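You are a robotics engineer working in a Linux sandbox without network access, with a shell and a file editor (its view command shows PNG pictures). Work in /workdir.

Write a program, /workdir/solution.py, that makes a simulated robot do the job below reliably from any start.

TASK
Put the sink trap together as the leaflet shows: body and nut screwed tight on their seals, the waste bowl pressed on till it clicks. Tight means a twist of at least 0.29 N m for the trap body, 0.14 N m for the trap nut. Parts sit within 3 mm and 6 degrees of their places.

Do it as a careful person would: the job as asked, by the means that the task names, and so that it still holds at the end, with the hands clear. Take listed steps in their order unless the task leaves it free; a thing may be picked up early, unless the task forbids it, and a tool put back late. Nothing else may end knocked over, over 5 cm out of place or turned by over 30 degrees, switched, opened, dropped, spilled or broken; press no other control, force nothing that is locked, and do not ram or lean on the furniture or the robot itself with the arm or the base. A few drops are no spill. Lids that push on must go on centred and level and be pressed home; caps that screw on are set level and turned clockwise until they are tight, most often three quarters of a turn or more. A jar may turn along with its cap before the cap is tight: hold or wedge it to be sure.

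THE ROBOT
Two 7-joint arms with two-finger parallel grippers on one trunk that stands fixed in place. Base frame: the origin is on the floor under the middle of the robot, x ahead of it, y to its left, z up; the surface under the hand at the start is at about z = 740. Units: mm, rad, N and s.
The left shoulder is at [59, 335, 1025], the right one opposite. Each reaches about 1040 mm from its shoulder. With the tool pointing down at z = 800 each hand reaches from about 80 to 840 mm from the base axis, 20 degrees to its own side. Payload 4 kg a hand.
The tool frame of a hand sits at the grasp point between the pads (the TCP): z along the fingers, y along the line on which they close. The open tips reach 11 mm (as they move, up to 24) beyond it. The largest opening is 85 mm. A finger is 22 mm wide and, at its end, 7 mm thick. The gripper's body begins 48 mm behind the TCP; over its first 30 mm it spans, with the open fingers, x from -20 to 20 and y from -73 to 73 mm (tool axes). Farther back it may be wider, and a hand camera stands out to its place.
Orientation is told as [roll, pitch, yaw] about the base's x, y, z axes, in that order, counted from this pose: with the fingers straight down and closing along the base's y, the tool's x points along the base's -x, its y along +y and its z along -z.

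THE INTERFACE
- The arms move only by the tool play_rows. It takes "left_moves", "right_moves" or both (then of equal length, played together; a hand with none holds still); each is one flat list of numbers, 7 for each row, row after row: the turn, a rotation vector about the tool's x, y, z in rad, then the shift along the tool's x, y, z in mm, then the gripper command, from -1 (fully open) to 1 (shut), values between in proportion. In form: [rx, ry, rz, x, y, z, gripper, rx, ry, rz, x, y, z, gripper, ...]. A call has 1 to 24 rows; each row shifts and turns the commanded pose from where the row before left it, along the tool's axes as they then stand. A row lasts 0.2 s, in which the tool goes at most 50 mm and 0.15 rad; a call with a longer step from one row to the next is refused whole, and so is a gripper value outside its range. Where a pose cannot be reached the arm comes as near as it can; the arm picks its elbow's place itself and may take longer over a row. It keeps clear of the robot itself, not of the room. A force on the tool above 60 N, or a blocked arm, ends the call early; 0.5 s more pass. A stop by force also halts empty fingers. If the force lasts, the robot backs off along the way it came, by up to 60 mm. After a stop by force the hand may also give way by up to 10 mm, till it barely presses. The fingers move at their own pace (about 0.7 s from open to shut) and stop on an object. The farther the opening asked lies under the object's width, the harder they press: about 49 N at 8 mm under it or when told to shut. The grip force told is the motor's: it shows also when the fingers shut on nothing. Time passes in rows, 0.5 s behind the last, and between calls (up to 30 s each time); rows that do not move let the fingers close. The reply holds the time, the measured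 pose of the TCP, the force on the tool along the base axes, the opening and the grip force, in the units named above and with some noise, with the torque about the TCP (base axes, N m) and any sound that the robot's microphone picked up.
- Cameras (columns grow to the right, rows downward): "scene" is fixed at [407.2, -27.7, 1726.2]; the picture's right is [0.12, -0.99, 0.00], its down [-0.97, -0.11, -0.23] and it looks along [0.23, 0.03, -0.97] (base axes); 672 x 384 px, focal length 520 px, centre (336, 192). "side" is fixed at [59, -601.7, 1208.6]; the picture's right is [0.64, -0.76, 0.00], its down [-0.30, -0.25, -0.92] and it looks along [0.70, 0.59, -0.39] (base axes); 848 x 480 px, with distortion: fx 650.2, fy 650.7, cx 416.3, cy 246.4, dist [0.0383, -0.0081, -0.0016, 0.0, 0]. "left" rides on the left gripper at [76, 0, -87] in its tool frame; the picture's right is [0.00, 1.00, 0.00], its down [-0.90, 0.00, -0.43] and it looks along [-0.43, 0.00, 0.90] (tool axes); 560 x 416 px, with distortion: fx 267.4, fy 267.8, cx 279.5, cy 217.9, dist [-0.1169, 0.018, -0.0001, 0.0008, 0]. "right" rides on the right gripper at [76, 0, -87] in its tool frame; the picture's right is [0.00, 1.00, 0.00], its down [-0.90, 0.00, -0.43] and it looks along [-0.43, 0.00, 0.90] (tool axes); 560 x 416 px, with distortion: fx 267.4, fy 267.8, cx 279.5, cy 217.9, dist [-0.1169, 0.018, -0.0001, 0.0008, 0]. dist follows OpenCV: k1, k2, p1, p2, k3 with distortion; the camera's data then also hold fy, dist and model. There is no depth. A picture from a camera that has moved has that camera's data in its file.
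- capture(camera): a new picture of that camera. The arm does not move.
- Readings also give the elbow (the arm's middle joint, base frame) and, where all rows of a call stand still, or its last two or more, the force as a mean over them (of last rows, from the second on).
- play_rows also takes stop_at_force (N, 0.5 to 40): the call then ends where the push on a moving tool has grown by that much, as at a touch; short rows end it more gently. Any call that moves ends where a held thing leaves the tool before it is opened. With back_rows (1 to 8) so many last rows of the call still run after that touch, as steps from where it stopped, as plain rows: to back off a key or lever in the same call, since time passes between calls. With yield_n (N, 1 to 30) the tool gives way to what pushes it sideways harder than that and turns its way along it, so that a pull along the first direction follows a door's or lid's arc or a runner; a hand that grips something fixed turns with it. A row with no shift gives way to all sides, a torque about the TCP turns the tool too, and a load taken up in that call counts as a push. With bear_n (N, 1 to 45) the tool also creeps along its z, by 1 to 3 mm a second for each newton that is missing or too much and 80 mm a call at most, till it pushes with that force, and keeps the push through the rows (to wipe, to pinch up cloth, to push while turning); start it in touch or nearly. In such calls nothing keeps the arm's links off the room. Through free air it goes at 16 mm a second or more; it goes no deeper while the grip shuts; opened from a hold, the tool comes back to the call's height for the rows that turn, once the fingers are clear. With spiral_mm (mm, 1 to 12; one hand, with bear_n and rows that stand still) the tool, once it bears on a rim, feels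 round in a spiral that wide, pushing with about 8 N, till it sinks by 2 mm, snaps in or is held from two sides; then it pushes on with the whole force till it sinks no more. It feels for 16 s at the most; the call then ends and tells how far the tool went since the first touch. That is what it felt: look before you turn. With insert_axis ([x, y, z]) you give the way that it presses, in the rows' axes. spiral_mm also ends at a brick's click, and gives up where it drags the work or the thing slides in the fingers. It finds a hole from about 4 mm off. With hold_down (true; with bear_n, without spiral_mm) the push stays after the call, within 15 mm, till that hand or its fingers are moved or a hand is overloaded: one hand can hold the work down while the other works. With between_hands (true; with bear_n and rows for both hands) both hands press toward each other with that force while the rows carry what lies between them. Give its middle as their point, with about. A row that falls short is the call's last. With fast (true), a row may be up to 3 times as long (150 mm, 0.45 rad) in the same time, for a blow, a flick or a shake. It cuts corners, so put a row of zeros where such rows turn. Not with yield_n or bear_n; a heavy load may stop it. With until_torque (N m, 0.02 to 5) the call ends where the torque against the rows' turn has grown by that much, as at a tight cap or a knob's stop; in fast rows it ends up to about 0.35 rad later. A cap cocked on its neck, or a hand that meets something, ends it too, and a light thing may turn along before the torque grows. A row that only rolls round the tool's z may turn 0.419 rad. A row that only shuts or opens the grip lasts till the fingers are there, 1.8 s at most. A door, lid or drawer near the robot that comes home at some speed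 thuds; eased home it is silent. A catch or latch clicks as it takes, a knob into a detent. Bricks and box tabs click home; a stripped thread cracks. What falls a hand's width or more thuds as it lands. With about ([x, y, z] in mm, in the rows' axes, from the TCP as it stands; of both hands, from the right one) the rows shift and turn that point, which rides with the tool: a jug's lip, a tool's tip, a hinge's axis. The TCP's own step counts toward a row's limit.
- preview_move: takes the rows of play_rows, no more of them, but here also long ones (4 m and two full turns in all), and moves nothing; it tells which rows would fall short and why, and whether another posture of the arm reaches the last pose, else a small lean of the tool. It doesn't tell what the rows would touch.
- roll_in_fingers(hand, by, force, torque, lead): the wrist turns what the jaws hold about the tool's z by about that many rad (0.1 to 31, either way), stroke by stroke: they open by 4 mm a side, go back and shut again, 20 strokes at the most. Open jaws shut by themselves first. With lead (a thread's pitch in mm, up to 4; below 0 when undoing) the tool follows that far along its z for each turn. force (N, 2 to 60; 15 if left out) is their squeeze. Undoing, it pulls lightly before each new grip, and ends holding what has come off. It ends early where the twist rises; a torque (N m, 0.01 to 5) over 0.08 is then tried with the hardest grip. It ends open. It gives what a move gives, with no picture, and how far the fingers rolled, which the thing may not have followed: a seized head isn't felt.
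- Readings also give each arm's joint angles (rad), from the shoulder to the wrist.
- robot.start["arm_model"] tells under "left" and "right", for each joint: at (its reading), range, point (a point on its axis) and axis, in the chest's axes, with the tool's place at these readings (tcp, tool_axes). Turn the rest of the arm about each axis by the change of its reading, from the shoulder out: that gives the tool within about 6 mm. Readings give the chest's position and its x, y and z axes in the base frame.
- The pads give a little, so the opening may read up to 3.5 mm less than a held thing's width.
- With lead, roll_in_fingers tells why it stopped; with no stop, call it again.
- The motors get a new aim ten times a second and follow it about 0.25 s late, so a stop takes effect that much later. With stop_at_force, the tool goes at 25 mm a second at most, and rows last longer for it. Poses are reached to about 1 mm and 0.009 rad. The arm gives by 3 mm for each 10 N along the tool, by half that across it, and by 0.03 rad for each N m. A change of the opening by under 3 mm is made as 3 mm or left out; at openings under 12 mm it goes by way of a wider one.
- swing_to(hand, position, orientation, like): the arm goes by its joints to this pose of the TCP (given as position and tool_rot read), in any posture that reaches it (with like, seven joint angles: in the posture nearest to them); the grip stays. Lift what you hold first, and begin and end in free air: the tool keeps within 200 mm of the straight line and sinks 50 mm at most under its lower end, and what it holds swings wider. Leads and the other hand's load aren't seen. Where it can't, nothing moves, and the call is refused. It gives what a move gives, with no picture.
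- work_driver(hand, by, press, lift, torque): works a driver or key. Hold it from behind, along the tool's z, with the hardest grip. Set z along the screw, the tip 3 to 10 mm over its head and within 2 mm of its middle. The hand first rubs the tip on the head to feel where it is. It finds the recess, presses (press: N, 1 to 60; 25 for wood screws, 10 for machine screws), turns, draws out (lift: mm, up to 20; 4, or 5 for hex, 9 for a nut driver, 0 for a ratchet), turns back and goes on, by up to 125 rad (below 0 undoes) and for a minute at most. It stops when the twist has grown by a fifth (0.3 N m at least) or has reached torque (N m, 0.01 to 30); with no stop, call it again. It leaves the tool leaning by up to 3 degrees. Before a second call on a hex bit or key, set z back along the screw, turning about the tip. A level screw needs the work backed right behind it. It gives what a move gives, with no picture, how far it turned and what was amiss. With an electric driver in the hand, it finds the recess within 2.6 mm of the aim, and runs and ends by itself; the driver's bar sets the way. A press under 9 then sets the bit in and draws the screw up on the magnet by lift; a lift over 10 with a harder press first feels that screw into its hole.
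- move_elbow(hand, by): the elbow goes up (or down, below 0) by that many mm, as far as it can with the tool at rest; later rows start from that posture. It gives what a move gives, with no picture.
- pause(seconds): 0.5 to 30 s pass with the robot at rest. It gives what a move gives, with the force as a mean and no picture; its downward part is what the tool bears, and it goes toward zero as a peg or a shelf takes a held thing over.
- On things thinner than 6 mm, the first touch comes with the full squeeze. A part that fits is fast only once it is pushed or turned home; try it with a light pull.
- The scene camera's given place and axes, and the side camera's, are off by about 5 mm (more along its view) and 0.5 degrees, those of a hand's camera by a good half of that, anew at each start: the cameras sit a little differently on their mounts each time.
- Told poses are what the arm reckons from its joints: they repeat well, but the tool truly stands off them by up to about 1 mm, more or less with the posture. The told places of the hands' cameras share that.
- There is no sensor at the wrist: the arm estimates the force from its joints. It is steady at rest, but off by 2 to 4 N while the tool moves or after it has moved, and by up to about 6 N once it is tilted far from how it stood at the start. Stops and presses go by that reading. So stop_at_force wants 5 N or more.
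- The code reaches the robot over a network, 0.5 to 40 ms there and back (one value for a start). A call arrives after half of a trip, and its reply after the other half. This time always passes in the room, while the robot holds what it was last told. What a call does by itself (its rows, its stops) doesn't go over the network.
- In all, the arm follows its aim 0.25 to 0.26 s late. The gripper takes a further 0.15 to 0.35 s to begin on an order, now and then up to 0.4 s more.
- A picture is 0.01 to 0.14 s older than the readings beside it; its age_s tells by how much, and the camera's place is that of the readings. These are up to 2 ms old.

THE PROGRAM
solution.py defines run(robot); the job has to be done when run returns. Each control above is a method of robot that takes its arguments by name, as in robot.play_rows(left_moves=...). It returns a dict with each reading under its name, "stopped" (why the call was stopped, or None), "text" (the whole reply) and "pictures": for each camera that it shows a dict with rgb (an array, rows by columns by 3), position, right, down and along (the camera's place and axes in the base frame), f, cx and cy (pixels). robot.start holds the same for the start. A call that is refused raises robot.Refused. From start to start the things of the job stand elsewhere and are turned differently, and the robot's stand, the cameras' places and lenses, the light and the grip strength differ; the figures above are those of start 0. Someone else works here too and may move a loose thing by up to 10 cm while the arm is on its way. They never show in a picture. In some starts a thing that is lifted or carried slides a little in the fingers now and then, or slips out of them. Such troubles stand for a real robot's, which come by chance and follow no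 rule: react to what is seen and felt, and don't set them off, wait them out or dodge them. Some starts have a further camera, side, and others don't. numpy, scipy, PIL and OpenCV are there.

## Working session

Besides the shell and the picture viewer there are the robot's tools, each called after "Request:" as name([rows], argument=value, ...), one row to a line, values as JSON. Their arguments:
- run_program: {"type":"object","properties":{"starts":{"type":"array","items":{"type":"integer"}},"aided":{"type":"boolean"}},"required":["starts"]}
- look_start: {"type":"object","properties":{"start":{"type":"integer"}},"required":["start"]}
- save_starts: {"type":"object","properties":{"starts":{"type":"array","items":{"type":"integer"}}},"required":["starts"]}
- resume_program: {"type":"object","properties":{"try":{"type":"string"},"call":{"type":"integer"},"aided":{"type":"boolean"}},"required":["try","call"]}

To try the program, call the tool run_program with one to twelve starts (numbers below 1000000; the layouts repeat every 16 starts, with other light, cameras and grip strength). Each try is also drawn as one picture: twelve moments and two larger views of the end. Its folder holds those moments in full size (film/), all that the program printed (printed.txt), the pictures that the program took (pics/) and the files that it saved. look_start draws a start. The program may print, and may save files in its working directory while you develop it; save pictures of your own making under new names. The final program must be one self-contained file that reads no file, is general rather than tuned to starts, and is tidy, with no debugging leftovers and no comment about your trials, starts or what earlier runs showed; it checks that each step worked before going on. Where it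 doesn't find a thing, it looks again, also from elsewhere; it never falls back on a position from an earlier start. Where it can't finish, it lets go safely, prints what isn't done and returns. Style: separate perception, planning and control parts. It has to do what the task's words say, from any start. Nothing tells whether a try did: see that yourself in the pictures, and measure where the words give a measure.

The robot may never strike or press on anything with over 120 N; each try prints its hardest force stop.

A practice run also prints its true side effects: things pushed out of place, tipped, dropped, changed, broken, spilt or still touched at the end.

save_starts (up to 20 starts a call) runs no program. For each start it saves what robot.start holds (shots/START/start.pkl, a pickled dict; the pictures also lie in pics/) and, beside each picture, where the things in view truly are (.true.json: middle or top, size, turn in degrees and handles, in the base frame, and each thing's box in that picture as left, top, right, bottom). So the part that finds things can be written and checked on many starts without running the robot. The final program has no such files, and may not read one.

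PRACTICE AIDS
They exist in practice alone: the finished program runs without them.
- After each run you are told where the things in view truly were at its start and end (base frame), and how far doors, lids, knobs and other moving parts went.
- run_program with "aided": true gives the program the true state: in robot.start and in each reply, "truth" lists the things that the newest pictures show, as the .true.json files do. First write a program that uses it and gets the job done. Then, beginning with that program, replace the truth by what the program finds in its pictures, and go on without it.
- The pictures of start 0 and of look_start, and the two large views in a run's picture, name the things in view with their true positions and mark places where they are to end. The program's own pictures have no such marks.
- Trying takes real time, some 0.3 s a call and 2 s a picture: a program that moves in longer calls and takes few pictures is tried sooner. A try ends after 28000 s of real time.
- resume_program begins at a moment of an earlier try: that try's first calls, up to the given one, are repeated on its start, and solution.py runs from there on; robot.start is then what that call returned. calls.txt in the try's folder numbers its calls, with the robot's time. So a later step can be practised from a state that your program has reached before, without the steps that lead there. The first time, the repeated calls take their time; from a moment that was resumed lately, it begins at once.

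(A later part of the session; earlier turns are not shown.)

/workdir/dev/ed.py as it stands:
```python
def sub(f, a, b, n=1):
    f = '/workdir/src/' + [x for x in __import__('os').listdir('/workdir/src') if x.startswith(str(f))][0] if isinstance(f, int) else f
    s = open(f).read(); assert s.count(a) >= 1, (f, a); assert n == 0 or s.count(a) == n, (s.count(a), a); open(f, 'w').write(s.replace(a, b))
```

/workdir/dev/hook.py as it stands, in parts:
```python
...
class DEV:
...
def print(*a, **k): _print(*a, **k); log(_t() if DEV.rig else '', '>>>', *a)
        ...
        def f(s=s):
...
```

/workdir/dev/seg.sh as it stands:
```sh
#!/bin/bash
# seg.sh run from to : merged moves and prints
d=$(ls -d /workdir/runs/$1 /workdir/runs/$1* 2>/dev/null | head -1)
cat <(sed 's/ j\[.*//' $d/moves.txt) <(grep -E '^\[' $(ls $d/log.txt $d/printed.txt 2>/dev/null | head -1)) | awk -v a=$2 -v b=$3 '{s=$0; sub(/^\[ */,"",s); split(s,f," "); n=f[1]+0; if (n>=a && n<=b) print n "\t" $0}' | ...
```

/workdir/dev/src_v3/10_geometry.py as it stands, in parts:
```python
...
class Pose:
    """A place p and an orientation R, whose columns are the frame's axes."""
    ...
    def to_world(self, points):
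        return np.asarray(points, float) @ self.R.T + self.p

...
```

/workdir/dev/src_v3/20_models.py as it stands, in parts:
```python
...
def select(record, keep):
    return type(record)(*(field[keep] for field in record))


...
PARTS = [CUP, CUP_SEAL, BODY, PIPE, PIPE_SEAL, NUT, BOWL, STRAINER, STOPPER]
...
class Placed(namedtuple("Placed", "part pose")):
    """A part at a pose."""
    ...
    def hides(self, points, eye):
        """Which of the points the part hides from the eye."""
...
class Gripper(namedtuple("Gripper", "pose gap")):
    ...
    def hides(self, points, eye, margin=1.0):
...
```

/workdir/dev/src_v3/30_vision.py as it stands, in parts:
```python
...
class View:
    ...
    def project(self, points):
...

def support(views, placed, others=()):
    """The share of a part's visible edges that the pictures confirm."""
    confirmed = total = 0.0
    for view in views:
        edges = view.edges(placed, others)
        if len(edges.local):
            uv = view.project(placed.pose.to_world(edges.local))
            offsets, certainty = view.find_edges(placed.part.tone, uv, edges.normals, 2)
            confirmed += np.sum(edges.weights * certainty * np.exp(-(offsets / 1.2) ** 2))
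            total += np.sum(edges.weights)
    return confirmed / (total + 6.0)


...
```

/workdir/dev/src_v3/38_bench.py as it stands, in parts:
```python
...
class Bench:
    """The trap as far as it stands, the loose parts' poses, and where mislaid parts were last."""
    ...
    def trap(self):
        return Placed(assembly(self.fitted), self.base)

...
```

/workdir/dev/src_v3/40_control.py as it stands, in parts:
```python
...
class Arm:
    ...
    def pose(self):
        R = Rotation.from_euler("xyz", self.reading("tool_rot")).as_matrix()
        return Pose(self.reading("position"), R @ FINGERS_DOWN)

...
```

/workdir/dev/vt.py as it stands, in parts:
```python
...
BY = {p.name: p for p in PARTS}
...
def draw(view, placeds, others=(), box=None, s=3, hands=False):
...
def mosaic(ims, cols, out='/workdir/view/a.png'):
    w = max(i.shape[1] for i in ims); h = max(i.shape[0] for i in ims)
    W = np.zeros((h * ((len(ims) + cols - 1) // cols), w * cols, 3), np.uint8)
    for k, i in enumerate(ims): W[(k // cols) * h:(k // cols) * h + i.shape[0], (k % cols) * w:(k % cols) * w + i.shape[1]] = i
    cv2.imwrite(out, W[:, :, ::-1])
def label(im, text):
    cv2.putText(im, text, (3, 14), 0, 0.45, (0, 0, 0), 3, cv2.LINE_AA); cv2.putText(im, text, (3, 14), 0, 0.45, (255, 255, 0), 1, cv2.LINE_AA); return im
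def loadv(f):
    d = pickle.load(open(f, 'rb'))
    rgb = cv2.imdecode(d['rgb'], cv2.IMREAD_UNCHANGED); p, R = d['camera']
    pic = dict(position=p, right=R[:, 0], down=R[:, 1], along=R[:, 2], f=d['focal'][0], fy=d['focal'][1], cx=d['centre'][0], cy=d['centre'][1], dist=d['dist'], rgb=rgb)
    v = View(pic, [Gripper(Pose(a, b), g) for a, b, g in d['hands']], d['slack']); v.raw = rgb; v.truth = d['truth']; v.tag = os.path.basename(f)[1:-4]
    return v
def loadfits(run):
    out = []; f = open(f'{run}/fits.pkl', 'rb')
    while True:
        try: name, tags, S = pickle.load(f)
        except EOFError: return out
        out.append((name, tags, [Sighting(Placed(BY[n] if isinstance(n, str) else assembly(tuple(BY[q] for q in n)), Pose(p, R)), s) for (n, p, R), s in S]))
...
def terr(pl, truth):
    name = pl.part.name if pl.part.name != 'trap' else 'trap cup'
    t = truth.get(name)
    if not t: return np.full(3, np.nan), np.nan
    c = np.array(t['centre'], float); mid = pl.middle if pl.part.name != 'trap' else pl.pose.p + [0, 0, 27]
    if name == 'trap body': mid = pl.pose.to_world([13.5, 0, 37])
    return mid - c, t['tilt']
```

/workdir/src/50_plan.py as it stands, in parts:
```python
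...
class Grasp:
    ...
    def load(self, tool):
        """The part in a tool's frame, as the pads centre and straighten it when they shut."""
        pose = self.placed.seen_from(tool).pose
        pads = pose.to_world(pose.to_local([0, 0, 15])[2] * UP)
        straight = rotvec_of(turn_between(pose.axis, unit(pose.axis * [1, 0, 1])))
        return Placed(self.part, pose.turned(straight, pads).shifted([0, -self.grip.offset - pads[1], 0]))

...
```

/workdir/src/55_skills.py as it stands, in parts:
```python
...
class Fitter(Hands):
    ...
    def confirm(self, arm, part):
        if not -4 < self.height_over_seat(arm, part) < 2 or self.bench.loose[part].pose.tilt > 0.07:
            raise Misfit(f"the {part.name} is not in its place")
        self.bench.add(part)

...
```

```bash
cd /workdir; cat > dev/case.py <<'E'
exec(open('/workdir/dev/vt.py').read())
class FakeArm(Arm):
    def __init__(self, side):
        self.side = side; self.sign = 1.0 if side == 'left' else -1.0; self.shoulder = np.array([59.0, 335.0 * self.sign, 1025.0])
def load_state(run, n=None):
    fs = sorted(glob.glob(f'/workdir/runs/{run}/state_*.pkl'), key=lambda f: int(f[:-4].split('_')[-1]))
    fs = [f for f in fs if n is None or int(f[:-4].split('_')[-1]) <= n]
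    st = pickle.load(open(fs[-1], 'rb')); b = Bench(Pose(*st['base']))
    b.loose = {BY[k]: Placed(BY[k], Pose(*q)) for k, q in st['loose'].items()}; b.fitted = tuple(BY[k] for k in st['fitted']); return b
def fit_at(run, n):
    return max((s for f in loadfits('/workdir/runs/' + run) if int(f[1][-1][:-1]) == n and 'leaning' in f[0] for s in f[2]), key=lambda s: s.score).placed
E
cat > dev/c1.py <<'E'
exec(open('/workdir/dev/case.py').read())
ims = []
for run, tags, c in (('044_start32', ['119l', '109r'], [440, 18, 765]), ('044_start37', ['150l', '101r'], [455, 32, 760]), ('044_start34', ['237l', '235l'], [674, 143, 769]), ('044_start35', ['514r', '510r'], [461, -38, 764])):
    for t in tags:
        v = loadv(f'runs/{run}/v{t}.pkl'); u = v.project(np.array(c, float)); r = 110
        ims.append(label(draw(v, [], box=(u[0] - r, u[1] - r, 2 * r, 2 * r), s=1.6), run[-2:] + ' ' + t))
mosaic(ims, 4)
E
python3 dev/c1.py
```

```text
(no output)
```

View /workdir/view/a.png

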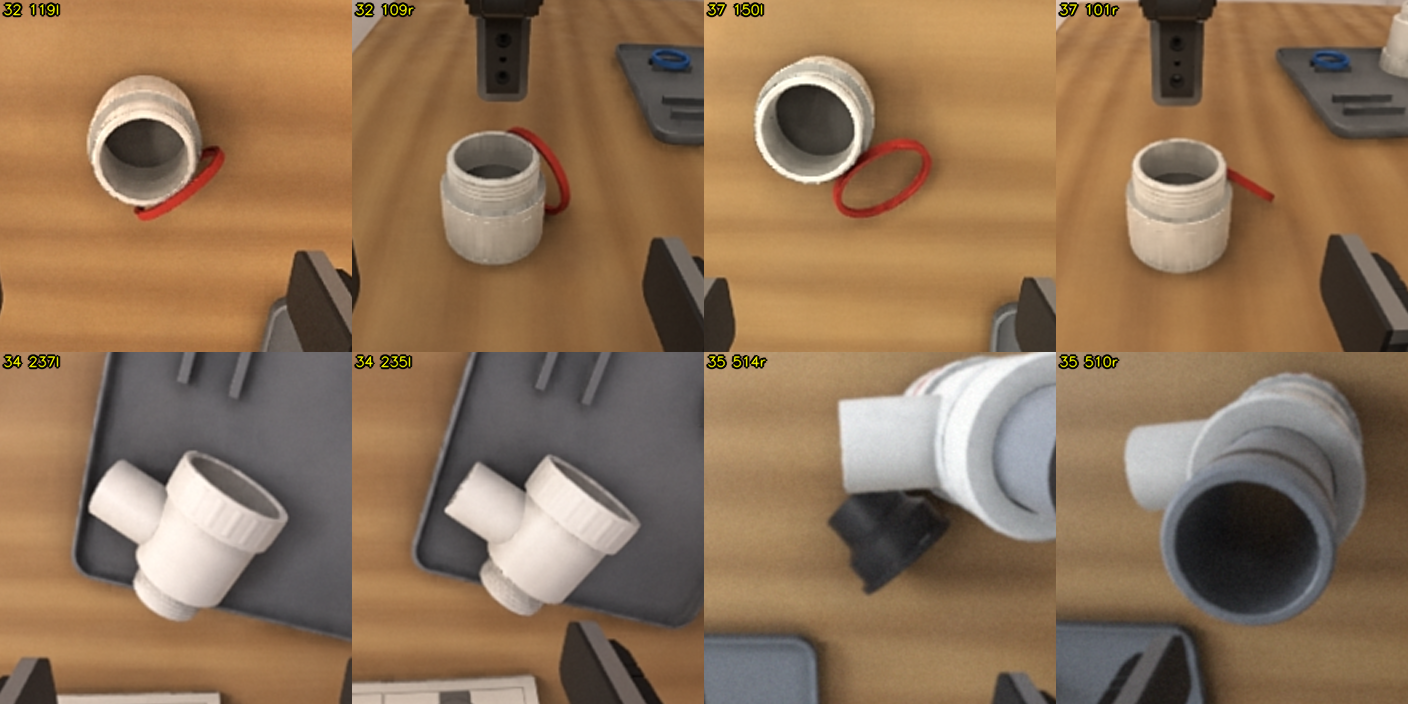

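```bash
cd /workdir; grep -n -B7 -A9 "TROUBLE the trap is not where" runs/044_start35/log.txt | grep -v ">>>" | cut -c1-220; echo; grep -A40 "INJECT drop waste strainer" runs/044_start42/log.txt | grep -v ">>>\|=====" | head -42 | cut -c1-200; echo;  grep -A22 "INJECT drop waste strainer" runs/044_start47/log.txt | grep -v ">>>\|=====" | cut -c1-200
```

```text
67-[306  504.0]   find_near 305l,306r 0.3s: trap 0.66 [424.  -13.2 740. ] tilt0.0 sp116 err[ 0.  -0.2 -0. ] tt0
68-[317  521.2]   find_near 316l,317r 0.2s: trap 0.68 [420.  -0. 740.] tilt0.0 sp-89 err[-0. -0. -0.] tt0
69-[320  527.2] ===== fit_pipe
70-[323  531.6]   find_near 323l 0.1s: pipe 0.71 [687.5 212.8 742.9] tilt0.0 err[ 0.5 -0.2 -1.2] tt0
71-[328  535.2]   find_near 328l 0.1s: pipe 0.71 [687.2 212.8 743.6] tilt0.0 err[ 0.2 -0.2 -0.5] tt0
72-[335  546.8] INJECT drop dip pipe 12/23 [465.1  37.9 812.7] bottom 763 gap 32.7
73-[338  548.5]   _and_load 337l,338r 0.6s: trap 0.21 [412.2  -9.  740.1] tilt0.0 sp-87 err[ 0.2 -2.  -4.9] tt11 || pipe 0.35 [430.7   0.  869. ] tilt4.7 err[-2.4 -3.9 21.8] tt7
74:[338  548.5] TROUBLE the trap is not where it was
76-[340  548.5]   search 339l,340r 8.0s: trap 0.30 [404.7 -13.5 740.8] tilt0.0 sp-89 err[-7.3 -6.5 -4.2] tt11 || trap 0.24 [538.6 116.  741.1] tilt0.0 sp-155 err[126.6 123.   -3.9] tt11
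77-[357  580.3]   search 353l,355l,357l 6.2s: trap 0.67 [415.4  -2.3 739.4] tilt0.0 sp-85 err[-0.6 -0.3 -0.6] tt0 || trap 0.30 [ 530.9 -103.2  740.4] tilt0.0 sp-41 err[ 114.9 -101.2    0.4] tt0
78-[358  587.5] ===== fit_pipe
79-[364  592.8]   search 360l,362l,364l 4.2s: pipe 0.69 [397.  150.4 741.2] tilt0.0 err[-1.  -0.6  1.1] tt0 || pipe 0.41 [552.2 192.5 749.3] tilt8.8 err[153.3  49.1   8.6] tt0
80-[364  592.8]   d_leaning 360l,362l,364l 0.6s: pipe 0.71 [397.3 150.1 741. ] tilt0.2 err[-0.8 -0.8  0.9] tt0
81-[364  592.8]   d_leaning 360l,362l,364l 0.4s: pipe 0.49 [554.5 192.3 748.8] tilt11.1 err[150.7  49.    7.8] tt0
82-[369  602.0]   find_near 369l 0.1s: pipe 0.67 [397.8 150.6 739.8] tilt0.0 err[-0.2 -0.4 -0.3] tt0
83-[380  620.3]   _and_load 379l,380r 0.6s: trap 0.65 [415.1  -2.6 739.9] tilt0.0 sp-85 err[-0.9 -0.6 -0.1] tt0 || pipe 0.63 [414.8  -2.5 869. ] tilt0.3 err[-0.3 -0.3  0.9] tt0

[516  887.1] INJECT drop waste strainer 15/26 [497.9 -59.9 881.7] bottom 873 gap 0.0
[516  887.1] TROUBLE the waste strainer was let go
[527  899.5]   search 523r,525r,527r 5.4s: strainer 0.76 [504.8 -87.3 739.5] tilt0.0 err[-0.2  0.7  0. ] tt0 || strainer 0.43 [489.6 -78.2 771.4] tilt122.7 err[-9.3  6.1 18.8] tt0
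[527  899.5]   d_leaning 523r,525r,527r 0.8s: strainer 0.77 [504.4 -87.2 739.8] tilt1.2 err[-0.4  0.7  0.3] tt0
[527  899.5]   d_leaning 523r,525r,527r 1.1s: strainer 0.50 [490.8 -83.5 768. ] tilt133.7 err[-8.3  2.8 14.2] tt0
[532  913.0]   find_near 532r 0.1s: strainer 0.73 [504.9 -86.8 740. ] tilt0.0 err[-0.1  1.2  0.5] tt0
   ! [538  922.0] play r n17  [485.6, -67.6, 918.3] [0.004, 0.004, 0.002] F[0.6, -1.8, 1.1] T-0.05 g3.2 stopped in row 9 (right hand): the held thing left the tool; the commanded pose is now the measu
[538  922.0] TROUBLE the waste strainer slipped out of the fingers
[549  937.2]   search 545r,547r,549r 6.4s: strainer 0.76 [494.5 -36.6 740.3] tilt0.0 err[-0.5  0.4  0.8] tt0 || strainer 0.51 [480.2 -50.2 764.9] tilt110.4 err[-8.9 -7.8 13.9] tt0
[549  937.2]   d_leaning 545r,547r,549r 0.9s: strainer 0.79 [494.1 -36.7 740.6] tilt1.0 err[-0.8  0.3  1.1] tt0
[549  937.2]   d_leaning 545r,547r,549r 0.9s: strainer 0.55 [482.7 -47.3 760.2] tilt114.7 err[-6.6 -5.1  8.7] tt0
[554  951.6]   find_near 554r 0.1s: strainer 0.74 [494.6 -36.3 740. ] tilt0.0 err[-0.4  0.7  0.5] tt0
[556  953.9] TROUBLE the fingers met something on their way round the waste strainer
[569  975.4]   search 565r,567r,569r 6.5s: strainer 0.78 [494.6 -36.4 739.5] tilt0.0 err[-0.4  0.6  0. ] tt0 || strainer 0.42 [499.5 -34.7 759. ] tilt62.1 err[-1.8 -1.7 15. ] tt0
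[569  975.4]   d_leaning 565r,567r,569r 0.8s: strainer 0.77 [494.3 -36.5 739.8] tilt0.8 err[-0.6  0.5  0.3] tt0
[569  975.4]   d_leaning 565r,567r,569r 0.9s: strainer 0.54 [481.2 -45.2 763.8] tilt123.3 err[-7.8 -4.4 11.1] tt0
[574  994.1]   find_near 574r 0.1s: strainer 0.68 [494.7 -37.3 739.8] tilt0.0 err[-0.3 -0.3  0.3] tt0
[591 1021.0]   search 587r,589r,591r 4.8s: strainer 0.71 [ 373.9 -269.6  739.7] tilt0.0 err[-0.1  0.4  0.2] tt0 || strainer 0.48 [ 359.6 -257.7  767.1] tilt117.2 err[-8.6  7.5 15.3] tt0
[591 1021.0]   d_leaning 587r,589r,591r 0.5s: strainer 0.74 [ 373.4 -269.4  740.3] tilt1.8 err[-0.3  0.5  0.8] tt0
[591 1021.0]   d_leaning 587r,589r,591r 0.5s: strainer 0.44 [ 360.8 -260.2  763.3] tilt121.9 err[-7.4  5.5 10.8] tt0
[596 1032.6]   find_near 596r 0.1s: strainer 0.73 [ 373.9 -269.   740. ] tilt0.0 err[-0.1  1.   0.5] tt0
   ! [602 1040.8] play r n22  [393.8, -140.7, 795.1] [-0.004, 0.0, 0.0] F[0.3, 1.4, 1.0] T0.19 g43.2 stopped in row 7 (right hand): the held thing left the tool; the commanded pose is now the measured
[602 1040.8] TROUBLE the waste strainer slipped out of the fingers
[615 1055.4]   search 611r,613r,615r 6.2s: strainer 0.73 [ 394.8 -137.4  739.9] tilt0.0 err[-0.2  0.6  0.4] tt0 || strainer 0.48 [ 380.5 -149.2  767.3] tilt118.4 err[-8.6 -6.6 15.2] tt0
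[615 1055.4]   d_leaning 611r,613r,615r 0.5s: strainer 0.73 [ 394.3 -137.1  739. ] tilt1.8 err[-0.5  0.9 -0.5] tt0
[615 1055.4]   d_leaning 611r,613r,615r 0.5s: strainer 0.47 [ 381.6 -146.7  764.1] tilt122.4 err[-7.5 -4.7 11.5] tt0
[620 1068.9]   find_near 620r 0.0s: strainer 0.73 [ 395.2 -137.3  740.4] tilt0.0 err[0.2 0.7 0.9] tt0
   ! [626 1078.9] play r n15  [417.3, -4.8, 978.7] [-0.009, 0.004, 0.021] F[-0.4, -0.4, 2.5] T0.07 g65.3  heard: thud
[627 1080.5] INJECT drop waste strainer 14/16 [416.8  -4.8 959. ] bottom 950 gap 0.0
[627 1080.5] TROUBLE the waste strainer was let go
[639 1095.8]   and_rider 638r,639l 1.4s: trap 0.66 [417.7   5.  740.1] tilt0.0 sp-100 err[-0.3  1.   0.1] tt0 || strainer 0.24 [415.8   6.6 924.1] tilt10.4 err[ 62.6 395.1 184.4] tt0
[649 1111.1]   search 645r,647r,649r 3.4s: strainer 0.01 [458.2  13.9 768.4] tilt88.4 err[109.1 396.4  20.6] tt0 || strainer 0.01 [477.6   3.1 762.2] tilt74.5 err[123.5 385.   16.5] tt0
[649 1111.1]   d_leaning 645r,647r,649r 0.8s: strainer 0.29 [453.9  11.9 774.3] tilt88.7 err[104.8 394.4  26.5] tt0
[649 1111.1]   d_leaning 645r,647r,649r 0.8s: strainer 0.00 [469.2   3.2 769.3] tilt69.6 err[115.5 385.2  24.3] tt0
[681 1160.0]   search 655l,657r,659l,661r,663l,665r,667l,669r,671l,673r,675l,677r,679l,681r 53.5s: strainer 0.73 [ 352.6 -390.   739.8] tilt0.0 err[-0.4 -0.   0.3] tt0 || strainer 0.58 [ 842.9 -138.5 
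[688 1198.5]   search 684r,686r,688r 5.7s: strainer 0.67 [ 352.8 -389.3  740.7] tilt0.0 err[-0.2  0.7  1.2] tt0 || strainer 0.47 [ 339.9 -401.1  766.6] tilt118.7 err[-7.2 -6.5 14.6] tt0
[688 1198.5]   d_leaning 684r,686r,688r 0.5s: strainer 0.69 [ 353.3 -389.7  739.8] tilt2.2 err[0.6 0.2 0.3] tt0
[688 1198.5]   d_leaning 684r,686r,688r 0.5s: strainer 0.46 [ 340.3 -399.1  764.9] tilt123.1 err[-6.7 -5.2 12.2] tt0
[693 1210.4]   find_near 693r 0.0s: strainer 0.74 [ 353.4 -389.2  740. ] tilt0.0 err[0.4 0.8 0.5] tt0
[705 1231.7]   _and_load 704r,705l 1.7s: trap 0.62 [417.8   5.  740.1] tilt0.0 sp-100 err[-0.2  1.   0.1] tt0 || strainer 0.61 [418.6   4.9 951. ] tilt0.8 err[ 0.5 -0.1 -0.5] tt0
[708 1234.5]   _and_load 707r,708l 1.6s: trap 0.61 [417.9   4.7 739.9] tilt0.0 sp-100 err[-0.1  0.7 -0.1] tt0 || strainer 0.61 [416.9   5.1 941.2] tilt0.5 err[-0.   0.   0.7] tt0
[718 1247.0]   and_rider 717r,718l 1.0s: trap 0.59 [417.8   5.2 740. ] tilt0.0 sp-100 err[-0.2  0.2  0. ] tt0 || strainer 0.67 [418.2   5.1 923.5] tilt0.9 err[ 0.2  0.3 -0. ] tt0

[548  984.0] INJECT drop waste strainer 26/28 [422.3  -6.3 958.2] bottom 950 gap 0.0
[548  984.0] TROUBLE the waste strainer was let go
[555  989.8]   and_rider 554r,555l 1.2s: trap 0.62 [416.5  -1.2 740. ] tilt0.0 sp-90 err[-0.5 -0.2  0. ] tt0 || strainer 0.37 [414.3   0.4 924.3] tilt11.1 err[-56.7  45.8 184.6] tt180
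[562 1000.8] TROUBLE the jaws did not shut on the waste strainer as they should
[569 1007.2]   and_rider 568r,569l 2.2s: trap 0.60 [417.3  -0.8 740. ] tilt0.0 sp-93 err[-0.7 -0.8  0. ] tt0 || strainer 0.29 [415.    1.3 924.3] tilt11.7 err[-56.   46.6 184.6] tt180
[579 1022.8]   search 575r,577r,579r 5.0s: strainer 0.53 [512.6  58.7 776. ] tilt97.1 err[38.6 97.8 26.9] tt180 || strainer 0.49 [540.4  48.9 778.4] tilt99.7 err[66.7 88.  29. ] tt180
[579 1022.8]   d_leaning 575r,577r,579r 0.9s: strainer 0.46 [517.6  60.7 772.5] tilt98.8 err[43.9 99.7 23.2] tt180
[579 1022.8]   d_leaning 575r,577r,579r 0.9s: strainer 0.45 [534.   54.6 774.7] tilt98.4 err[60.3 93.7 25.5] tt180
[585 1035.7]   search 581r,583r,585r 9.3s: strainer 0.72 [470.8 -48.  756.1] tilt178.9 err[-0.4 -1.1 -0.4] tt180 || strainer 0.38 [471.6 -46.6 759.5] tilt61.1 err[-1.6  7.5 15.6] tt180
[585 1035.7]   d_leaning 581r,583r,585r 0.9s: strainer 0.66 [470.3 -48.2 756.6] tilt179.4 err[-0.6 -1.2  0.1] tt180
[585 1035.7]   d_leaning 581r,583r,585r 0.9s: strainer 0.40 [465.3 -27.4 762.5] tilt116.9 err[-3.6 12.3 10.6] tt180
[591 1053.5]   search 587r,589r,591r 6.6s: strainer 0.65 [469.9 -48.2 758.7] tilt178.6 err[-0.9 -1.2  2.2] tt180 || strainer 0.47 [502.2  29.1 768. ] tilt76.0 err[33.9 83.8 22. ] tt180
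[591 1053.5]   d_leaning 587r,589r,591r 0.9s: strainer 0.66 [469.9 -48.2 758.6] tilt178.4 err[-0.8 -1.2  2.1] tt180
[591 1053.5]   d_leaning 587r,589r,591r 0.9s: strainer 0.42 [502.   29.2 767.7] tilt76.7 err[34.  83.9 21.6] tt180
[592 1053.5]    preview right hand would fall short: row 2, 3 (row 2: joint 6 at its end (1 is at the shoulder); short by 4.0 mm and 0.105 rad; another posture of the arm rea
[597 1076.0]   find_near 597r 0.1s: strainer 0.65 [471.4 -48.4 758.6] tilt178.4 err[ 0.7 -1.4  2.1] tt180
   ! [603 1083.5] play r n5  [481.2, -54.9, 786.9] [0.03, 0.894, -0.609] F[1.5, -0.7, -1.3] T-0.22 g34.0 stopped in row 5 (right hand): the held thing left the tool; the commanded pose is now the meas
[603 1083.5] TROUBLE the waste strainer slipped out of the fingers
```

```bash
cd /workdir; dev/seg.sh 044_start42 532 539 190; dev/seg.sh 044_start42 596 603 190; dev/seg.sh 044_start47 597 660 190 | grep -v "search\|leaning" | head -50
```

```text
[532  913.0]   find_near 532r 0.1s: strainer 0.73 [504.9 -86.8 740. ] tilt0.0 err[-0.1  1.2  0.5] tt0
[533  913.8] play r n1  [505.1, -86.5, 793.3] [0.0, -0.002, -0.002] F[-0.1, -0.3, 1.2] T-0.05 g77.2  
[534  915.5] play r n5 {saf: 7.0} [505.0, -86.9, 768.3] [-0.002, -0.002, -0.002] F[-0.1, 0.0, 1.7] T0.08 g77.2  
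[535  916.2] play r n1  [505.1, -86.9, 768.6] [-0.002, -0.002, -0.002] F[0.0, 0.0, 1.4] T0.08 g77.2  
[536  918.0] play r n1  [505.2, -86.9, 768.8] [-0.002, 0.005, 0.0] F[0.7, 0.0, 0.9] T0.11 g58.0  
[537  919.5] play r n5  [505.2, -87.0, 790.6] [0.0, 0.005, 0.0] F[0.5, -0.2, 0.8] T-0.06 g58.0  
[538  922.0] play r n17  [485.6, -67.6, 918.3] [0.004, 0.004, 0.002] F[0.6, -1.8, 1.1] T-0.05 g3.2 stopped in row 9 the held thing left the tool;  
[538  922.0] TROUBLE the waste strainer slipped out of the fingers
[538  922.0] >>> fit strainer: the waste strainer slipped out of the fingers
[539  923.7] play r n1  [485.8, -67.5, 918.6] [0.005, 0.006, 0.0] F[0.8, -1.4, 0.6] T-0.04 g77.6  
[596 1032.6]   find_near 596r 0.1s: strainer 0.73 [ 373.9 -269.   740. ] tilt0.0 err[-0.1  1.   0.5] tt0
[597 1033.4] play r n1  [373.6, -268.9, 792.9] [0.0, 0.004, -0.002] F[-1.1, 0.3, 1.7] T0.04 g76.8  
[598 1034.9] play r n5 {saf: 7.0} [373.4, -269.1, 768.0] [-0.007, -0.002, 0.0] F[0.4, 0.2, 1.4] T0.05 g76.8  
[599 1035.6] play r n1  [373.3, -269.0, 768.1] [0.002, -0.002, 0.0] F[0.3, -0.3, -0.5] T0.05 g76.8  
[600 1037.5] play r n1  [374.1, -268.9, 768.6] [0.002, -0.002, 0.0] F[-0.6, 0.2, 1.1] T0.0 g58.4  
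[601 1039.0] play r n5  [373.8, -269.2, 790.6] [0.003, -0.004, 0.0] F[-0.2, 1.1, 0.3] T-0.14 g58.4  
[602 1040.8] play r n22  [393.8, -140.7, 795.1] [-0.004, 0.0, 0.0] F[0.3, 1.4, 1.0] T0.19 g43.2 stopped in row 7 the held thing left the tool;  
[602 1040.8] TROUBLE the waste strainer slipped out of the fingers
[602 1040.8] >>> fit strainer: the waste strainer slipped out of the fingers
[603 1042.4] play r n1  [394.1, -141.0, 795.0] [-0.004, 0.0, 0.0] F[0.7, 0.8, 0.3] T0.17 g76.8  
[597 1076.0]   find_near 597r 0.1s: strainer 0.65 [471.4 -48.4 758.6] tilt178.4 err[ 0.7 -1.4  2.1] tt180
[598 1076.9] play r n1  [496.2, -65.6, 780.5] [0.033, 0.888, -0.606] F[1.2, -0.9, 0.0] T-0.07 g81.3  
[599 1077.6] play r n1  [495.8, -66.1, 781.1] [0.033, 0.888, -0.606] F[1.4, 0.0, -0.2] T0.02 g81.3  
[600 1079.2] play r n5 {saf: 7.0} [481.0, -54.5, 765.3] [0.032, 0.888, -0.606] F[2.4, -0.5, -0.1] T0.03 g81.3  
[601 1079.9] play r n1  [481.3, -54.7, 765.5] [0.033, 0.888, -0.606] F[2.2, -0.1, -0.1] T0.05 g81.3  
[602 1081.9] play r n1  [481.6, -55.0, 766.2] [0.03, 0.894, -0.609] F[2.0, -1.7, -0.9] T-0.13 g44.4  
[603 1083.5] play r n5  [481.2, -54.9, 786.9] [0.03, 0.894, -0.609] F[1.5, -0.7, -1.3] T-0.22 g34.0 stopped in row 5 the held thing left the tool;  
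[603 1083.5] TROUBLE the waste strainer slipped out of the fingers
[603 1083.5] >>> fit strainer: the waste strainer slipped out of the fingers
[604 1085.2] play r n1  [481.2, -55.0, 787.0] [0.03, 0.894, -0.609] F[1.5, -0.6, -1.5] T-0.21 g81.3  
[605 1086.2] play l n2  [429.9, 399.9, 1008.2] [0.005, -0.007, -0.002] F[-0.4, -0.4, -0.5] T-0.19 g85.2  
[606 1086.9] play l n1  [429.7, 399.9, 1008.0] [0.005, -0.007, -0.002] F[-0.4, -0.5, -0.5] T-0.2 g85.2  
[607 1087.8] play r n2  [486.7, -58.8, 791.4] [0.03, 0.892, -0.609] F[1.2, 0.1, -0.3] T-0.05 g81.3  
[608 1090.8] play r n12  [486.3, -58.4, 982.5] [0.03, 0.892, -0.608] F[1.1, -1.4, -1.5] T-0.26 g81.3  
[609 1091.8] paus r n0 {'seconds': 0.5} [486.3, -58.5, 982.3] [0.03, 0.893, -0.609] F[1.2, -1.4, -1.6] T-0.26 g81.3  
[609 1091.8] ===== fit_strainer
[610 1093.0] play r n1  [486.3, -58.5, 982.4] [0.03, 0.893, -0.609] F[1.3, -1.4, -1.9] T-0.24 g85.2  
[611 1097.5] play r n20  [451.8, 22.5, 970.6] [-0.003, 0.004, -0.002] F[1.0, -0.8, 0.3] T-0.14 g85.2  
[613 1100.3] play r n11  [452.0, -117.9, 890.1] [-0.002, 0.002, 0.0] F[0.3, -0.1, 0.0] T-0.22 g85.2  
[615 1103.0] play r n10  [472.1, -47.3, 949.9] [-0.002, 0.002, 0.0] F[-0.1, -0.9, -0.2] T-0.14 g85.2  
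[617 1103.0]    preview right hand would fall short: row 2 (row 2: joint 6 at its end (1 is at the shoulder); short by 3.0 mm and 0.052 rad; another posture of the arm reache
[619 1113.0] play r n1  [472.0, -47.2, 950.1] [-0.002, 0.0, 0.0] F[-0.1, -0.7, -0.2] T-0.14 g81.3  
[620 1117.9] play r n22  [496.0, -64.5, 950.3] [0.047, 0.885, -0.618] F[2.3, -1.3, 0.1] T-0.08 g81.3  
[621 1125.3] play r n24 {saf: 10.0} [497.4, -63.8, 780.8] [0.061, 0.89, -0.616] F[1.6, -1.4, -0.1] T-0.08 g81.3  
[622 1125.3]   find_near 622r 0.1s: strainer 0.64 [474.1 -46.  758.9] tilt177.5 err[3.5 1.  1.4] tt180
[623 1126.2] play r n1  [498.3, -65.0, 781.1] [0.049, 0.887, -0.627] F[2.6, -0.8, 0.1] T0.04 g81.3  
[624 1127.7] play r n5 {saf: 7.0} [484.5, -52.9, 765.7] [0.049, 0.887, -0.627] F[3.0, -1.3, -0.3] T-0.08 g81.3  
[625 1128.5] play r n1  [483.6, -52.9, 765.9] [0.049, 0.887, -0.627] F[3.0, -1.8, -0.4] T-0.12 g81.3  
[626 1130.5] play r n1  [484.0, -52.5, 766.4] [0.049, 0.885, -0.62] F[1.8, -1.7, -0.4] T-0.17 g44.4  
[627 1132.0] play r n5  [484.2, -52.4, 787.5] [0.049, 0.885, -0.62] F[1.6, -1.0, -2.5] T-0.12 g44.4  
[628 1135.8] play r n16  [432.9, -148.3, 802.8] [0.019, 0.143, -1.084] F[0.8, -0.9, -0.3] T-0.06 g44.4  
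[629 1139.4] play r n15  [375.2, -254.8, 801.7] [-0.009, -0.698, -1.562] F[2.0, 0.3, -1.1] T-0.51 g44.0  
[630 1142.6] play r n16 {saf: 7.0} [375.0, -254.9, 782.1] [0.003, -0.699, -1.569] F[1.6, -0.4, -0.1] T-0.34 g44.0 stopped in row 13 TOUCH
[631 1143.9] play r n1  [375.0, -254.8, 782.1] [0.003, -0.699, -1.569] F[1.6, -0.2, -0.4] T-0.37 g80.8  
[632 1145.2] play r n4  [374.7, -239.0, 800.5] [0.004, -0.698, -1.567] F[2.6, -0.4, -2.3] T-0.55 g80.8  
[633 1146.6] play r n1  [374.8, -239.0, 800.5] [0.004, -0.698, -1.567] F[2.5, -0.4, -2.2] T-0.55 g84.8  
[634 1150.3] play r n16  [367.7, -225.0, 889.8] [-0.003, -0.433, -0.974] F[0.6, -1.6, -1.1] T-0.14 g84.8  
[635 1153.9] play r n15  [356.2, -200.9, 890.1] [0.002, 0.005, -0.007] F[1.2, -0.3, -0.3] T-0.19 g84.8  
[637 1155.7] play r n6  [355.3, -341.1, 890.2] [0.004, 0.003, -0.007] F[0.6, -0.9, -0.8] T-0.06 g84.8  
[639 1157.3] play r n4  [375.1, -270.4, 889.2] [0.0, -0.003, 0.002] F[0.6, -0.7, 0.5] T-0.08 g84.8  
[642 1163.9] play r n1  [375.0, -270.7, 889.4] [0.0, -0.003, 0.002] F[0.3, -0.6, 0.5] T-0.1 g76.8  
[643 1165.0] play r n3  [371.1, -245.1, 889.7] [0.0, 0.004, 0.002] F[0.3, -0.6, -0.3] T-0.08 g76.8  
[644 1169.5] play r n20 {saf: 10.0} [370.8, -245.8, 791.4] [0.0, 0.005, 0.0] F[-0.1, -0.3, 0.6] T-0.07 g76.8  
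[645 1169.5]   find_near 645r 0.1s: strainer 0.72 [ 370.9 -246.   740.3] tilt0.0 err[-0.1 -1.   0.8] tt0
[646 1170.4] play r n1  [371.0, -245.8, 791.8] [0.0, 0.004, 0.0] F[-0.1, -0.4, 0.5] T-0.06 g76.8  
[647 1172.0] play r n5 {saf: 7.0} [371.1, -245.9, 767.8] [-0.002, -0.004, 0.002] F[-0.6, -1.4, 0.0] T-0.1 g76.8  
[648 1172.7] play r n1  [371.1, -245.9, 768.2] [-0.002, -0.004, 0.002] F[-0.6, -1.1, -0.3] T-0.11 g76.8  
[649 1174.5] play r n1  [371.1, -246.0, 768.4] [0.0, -0.005, 0.002] F[-0.5, -1.4, 0.0] T-0.11 g58.5  
[650 1176.1] play r n5  [371.6, -246.2, 790.6] [0.0, -0.005, 0.002] F[-0.6, -0.2, -1.5] T-0.11 g58.5  
[651 1181.6] play r n24  [418.5, -0.7, 978.6] [0.0, -0.004, 0.002] F[1.0, 0.3, 0.1] T-0.04 g58.0  
```

```bash
cd /workdir; for r in runs/043_start* runs/044_start*; do grep -h "g5[6-9]\.[0-9]\|g60\.[0-9]" $r/moves.txt | awk -v a=$(grep "===== fit_strainer" $r/log.txt | head -1 | sed 's/\[ *\([0-9]*\).*/\1/') -v b=$(grep "===== fit_stopper" $r/log.txt | head -1 | sed 's/\[ *\([0-9]*\).*/\1/') '{s=$0; sub(/^\[ */,"",s); n=s+0; if (a && n>=a && (n<=b || !b)) {match($0, / g[0-9.]+/); printf "%s", substr($0,RSTART,RLENGTH)}} END{print ""}'; done 2>/dev/null | grep g | cut -c1-200
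```

```text
 g58.4 g58.4 g58.4 g58.4 g58.4 g58.4 g58.4 g58.4 g58.4 g58.4 g58.4 g58.4 g58.4 g58.4 g58.4 g58.4 g58.4 g58.4 g58.4 g58.4 g58.4 g58.4 g58.4
 g58.9 g58.9 g58.9 g58.9 g58.9 g58.9 g58.9
 g58.1 g58.1 g57.7 g57.7 g57.7 g57.7 g57.7 g57.7
 g58.9 g58.9 g58.9 g58.9 g58.9 g58.9
 g58.8 g58.8 g58.8 g58.8 g58.8 g58.8 g58.8 g58.8 g58.8 g58.8 g58.8 g58.8 g58.8 g58.8
 g58.8 g58.8 g58.8 g58.8 g58.8 g58.8 g58.8
 g58.8 g58.8 g58.8 g58.8 g58.8 g58.8 g58.8 g58.8 g58.8 g58.8 g58.8 g58.8 g58.8
 g58.7 g58.7 g58.7 g58.7 g58.7 g58.7 g58.7 g58.7
 g58.3 g58.3 g58.3 g58.3 g58.3 g58.3 g58.3 g58.3 g58.3 g58.3 g58.3 g58.3
 g58.9 g58.9 g58.9 g58.9 g58.9 g58.9 g58.9 g58.9
 g58.0 g58.0 g58.0 g58.0 g58.0 g58.0 g58.0 g58.0 g58.0
 g58.9 g58.9 g58.9 g58.9 g58.9 g58.9 g58.9 g58.9 g58.9
 g58.0 g58.0 g57.5 g57.5 g57.5 g57.5 g57.5 g57.5 g57.5 g57.5 g57.5 g57.5 g57.5
 g58.7 g58.7 g58.7 g58.7 g58.7 g58.7 g58.7 g58.7 g58.7 g58.7 g58.7
 g58.4 g58.4 g58.0 g58.0 g58.0 g58.0 g58.0 g58.0 g58.4 g58.4 g58.4 g58.4 g57.6 g57.6 g57.6 g57.6 g57.6 g57.6 g57.6 g57.6 g57.6 g57.6
 g58.0 g58.0 g58.0 g58.0 g58.0 g58.0 g58.0 g58.0
 g58.8 g58.8 g58.8 g58.5 g58.5 g58.0 g58.0 g58.0 g58.0 g58.0
```

```bash
cd /workdir; python3 - <<'E'
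exec(open('dev/ed.py').read())
sub(30, '''def support(views, placed, others=()):
    """The share of a part's visible edges that the pictures confirm."""
    confirmed = total = 0.0
    for view in views:
        edges = view.edges(placed, others)
        if len(edges.local):
''', '''def support(views, placed, others=(), behind=None):
    """The share of a part's visible edges that the pictures confirm, or of those behind another thing."""
    confirmed = total = 0.0
    for view in views:
        edges = view.edges(placed, others)
        if behind is not None:
            edges = select(edges, behind.hides(placed.pose.to_world(edges.local), view.camera.p))
        if len(edges.local):
''')
E
cat > dev/c2.py <<'E'
exec(open('/workdir/dev/vt.py').read())
rows = []
for run in sorted(glob.glob('/workdir/runs/04[34]_*')):
    for name, tags, S in loadfits(run):
        if name != 'find_trap_and_rider': continue
        V = [loadv(f'{run}/v{t}.pkl') for t in tags]; trap, rider = S
        e, tt = terr(rider.placed, V[-1].truth)
        rows.append((rider.placed.part.name, np.linalg.norm(e) < 5, rider.score, support(V, rider.placed, [trap.placed]), support(V, trap.placed, behind=rider.placed), run[-11:], tags[0]))
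pickle.dump(rows, open('/workdir/view/rows.pkl', 'wb'))
for p in PARTS:
    R = [r for r in rows if r[0] == p.name and r[1]]
    if R:
        a = np.array([r[2:5] for r in R]); print(p.name, len(R), 'score', np.percentile(a[:, 0], [0, 10, 50]), 'through', np.percentile(a[:, 2], [50, 90, 100]), 'ratio', np.percentile(a[:, 2] / a[:, 1], [50, 90, 100]))
for r in rows:
    if not r[1] and r[2] > 0.2: print(r[0], np.array(r[2:5]), r[5:])
E
time python3 dev/c2.py
```

```text
cup seal 44 score [0.43 0.61 0.68] through [0.31 0.38 0.39] ratio [0.55 0.74 0.89]
trap body 150 score [0.44 0.56 0.67] through [0.2  0.24 0.27] ratio [0.37 0.48 0.71]
dip pipe 21 score [0.64 0.65 0.69] through [0.13 0.16 0.17] ratio [0.23 0.29 0.35]
pipe seal 40 score [0.48 0.67 0.73] through [0.19 0.28 0.34] ratio [0.29 0.53 0.79]
trap nut 38 score [0.53 0.56 0.61] through [0.14 0.2  0.22] ratio [0.27 0.37 0.46]
waste bowl 34 score [0.61 0.65 0.66] through [0.18 0.22 0.23] ratio [0.32 0.38 0.41]
waste strainer 17 score [0.56 0.59 0.62] through [0.19 0.24 0.28] ratio [0.32 0.4  0.54]
waste stopper 14 score [0.41 0.43 0.47] through [0.21 0.26 0.31] ratio [0.48 0.59 0.61]
waste stopper [0.49 0.42 0.29] ('043_start21', '505r')
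waste stopper [0.47 0.38 0.23] ('043_start23', '500r')
trap nut [0.39 0.31 0.57] ('044_start33', '460r')
trap nut [0.4  0.38 0.56] ('044_start33', '462r')
trap nut [0.42 0.33 0.55] ('044_start33', '481r')
trap nut [0.38 0.38 0.48] ('044_start33', '483r')
trap nut [0.35 0.31 0.6 ] ('044_start33', '504r')
trap nut [0.38 0.38 0.52] ('044_start33', '506r')
trap nut [0.4  0.28 0.55] ('044_start33', '526r')
trap nut [0.39 0.38 0.45] ('044_start33', '528r')
trap nut [0.42 0.35 0.55] ('044_start33', '550r')
trap nut [0.4  0.39 0.46] ('044_start33', '552r')
trap nut [0.42 0.38 0.54] ('044_start33', '572r')
trap nut [0.38 0.37 0.52] ('044_start33', '574r')
trap nut [0.45 0.36 0.59] ('044_start33', '594r')
trap nut [0.38 0.37 0.53] ('044_start33', '596r')
waste stopper [0.45 0.38 0.26] ('044_start38', '634r')
waste strainer [0.24 0.46 0.58] ('044_start42', '638r')
dip pipe [0.29 0.29 0.55] ('044_start43', '288l')
waste strainer [0.37 0.47 0.55] ('044_start47', '554r')
waste strainer [0.29 0.44 0.53] ('044_start47', '568r')
real	0m25.288s
user	0m24.659s
sys	0m0.555s
```

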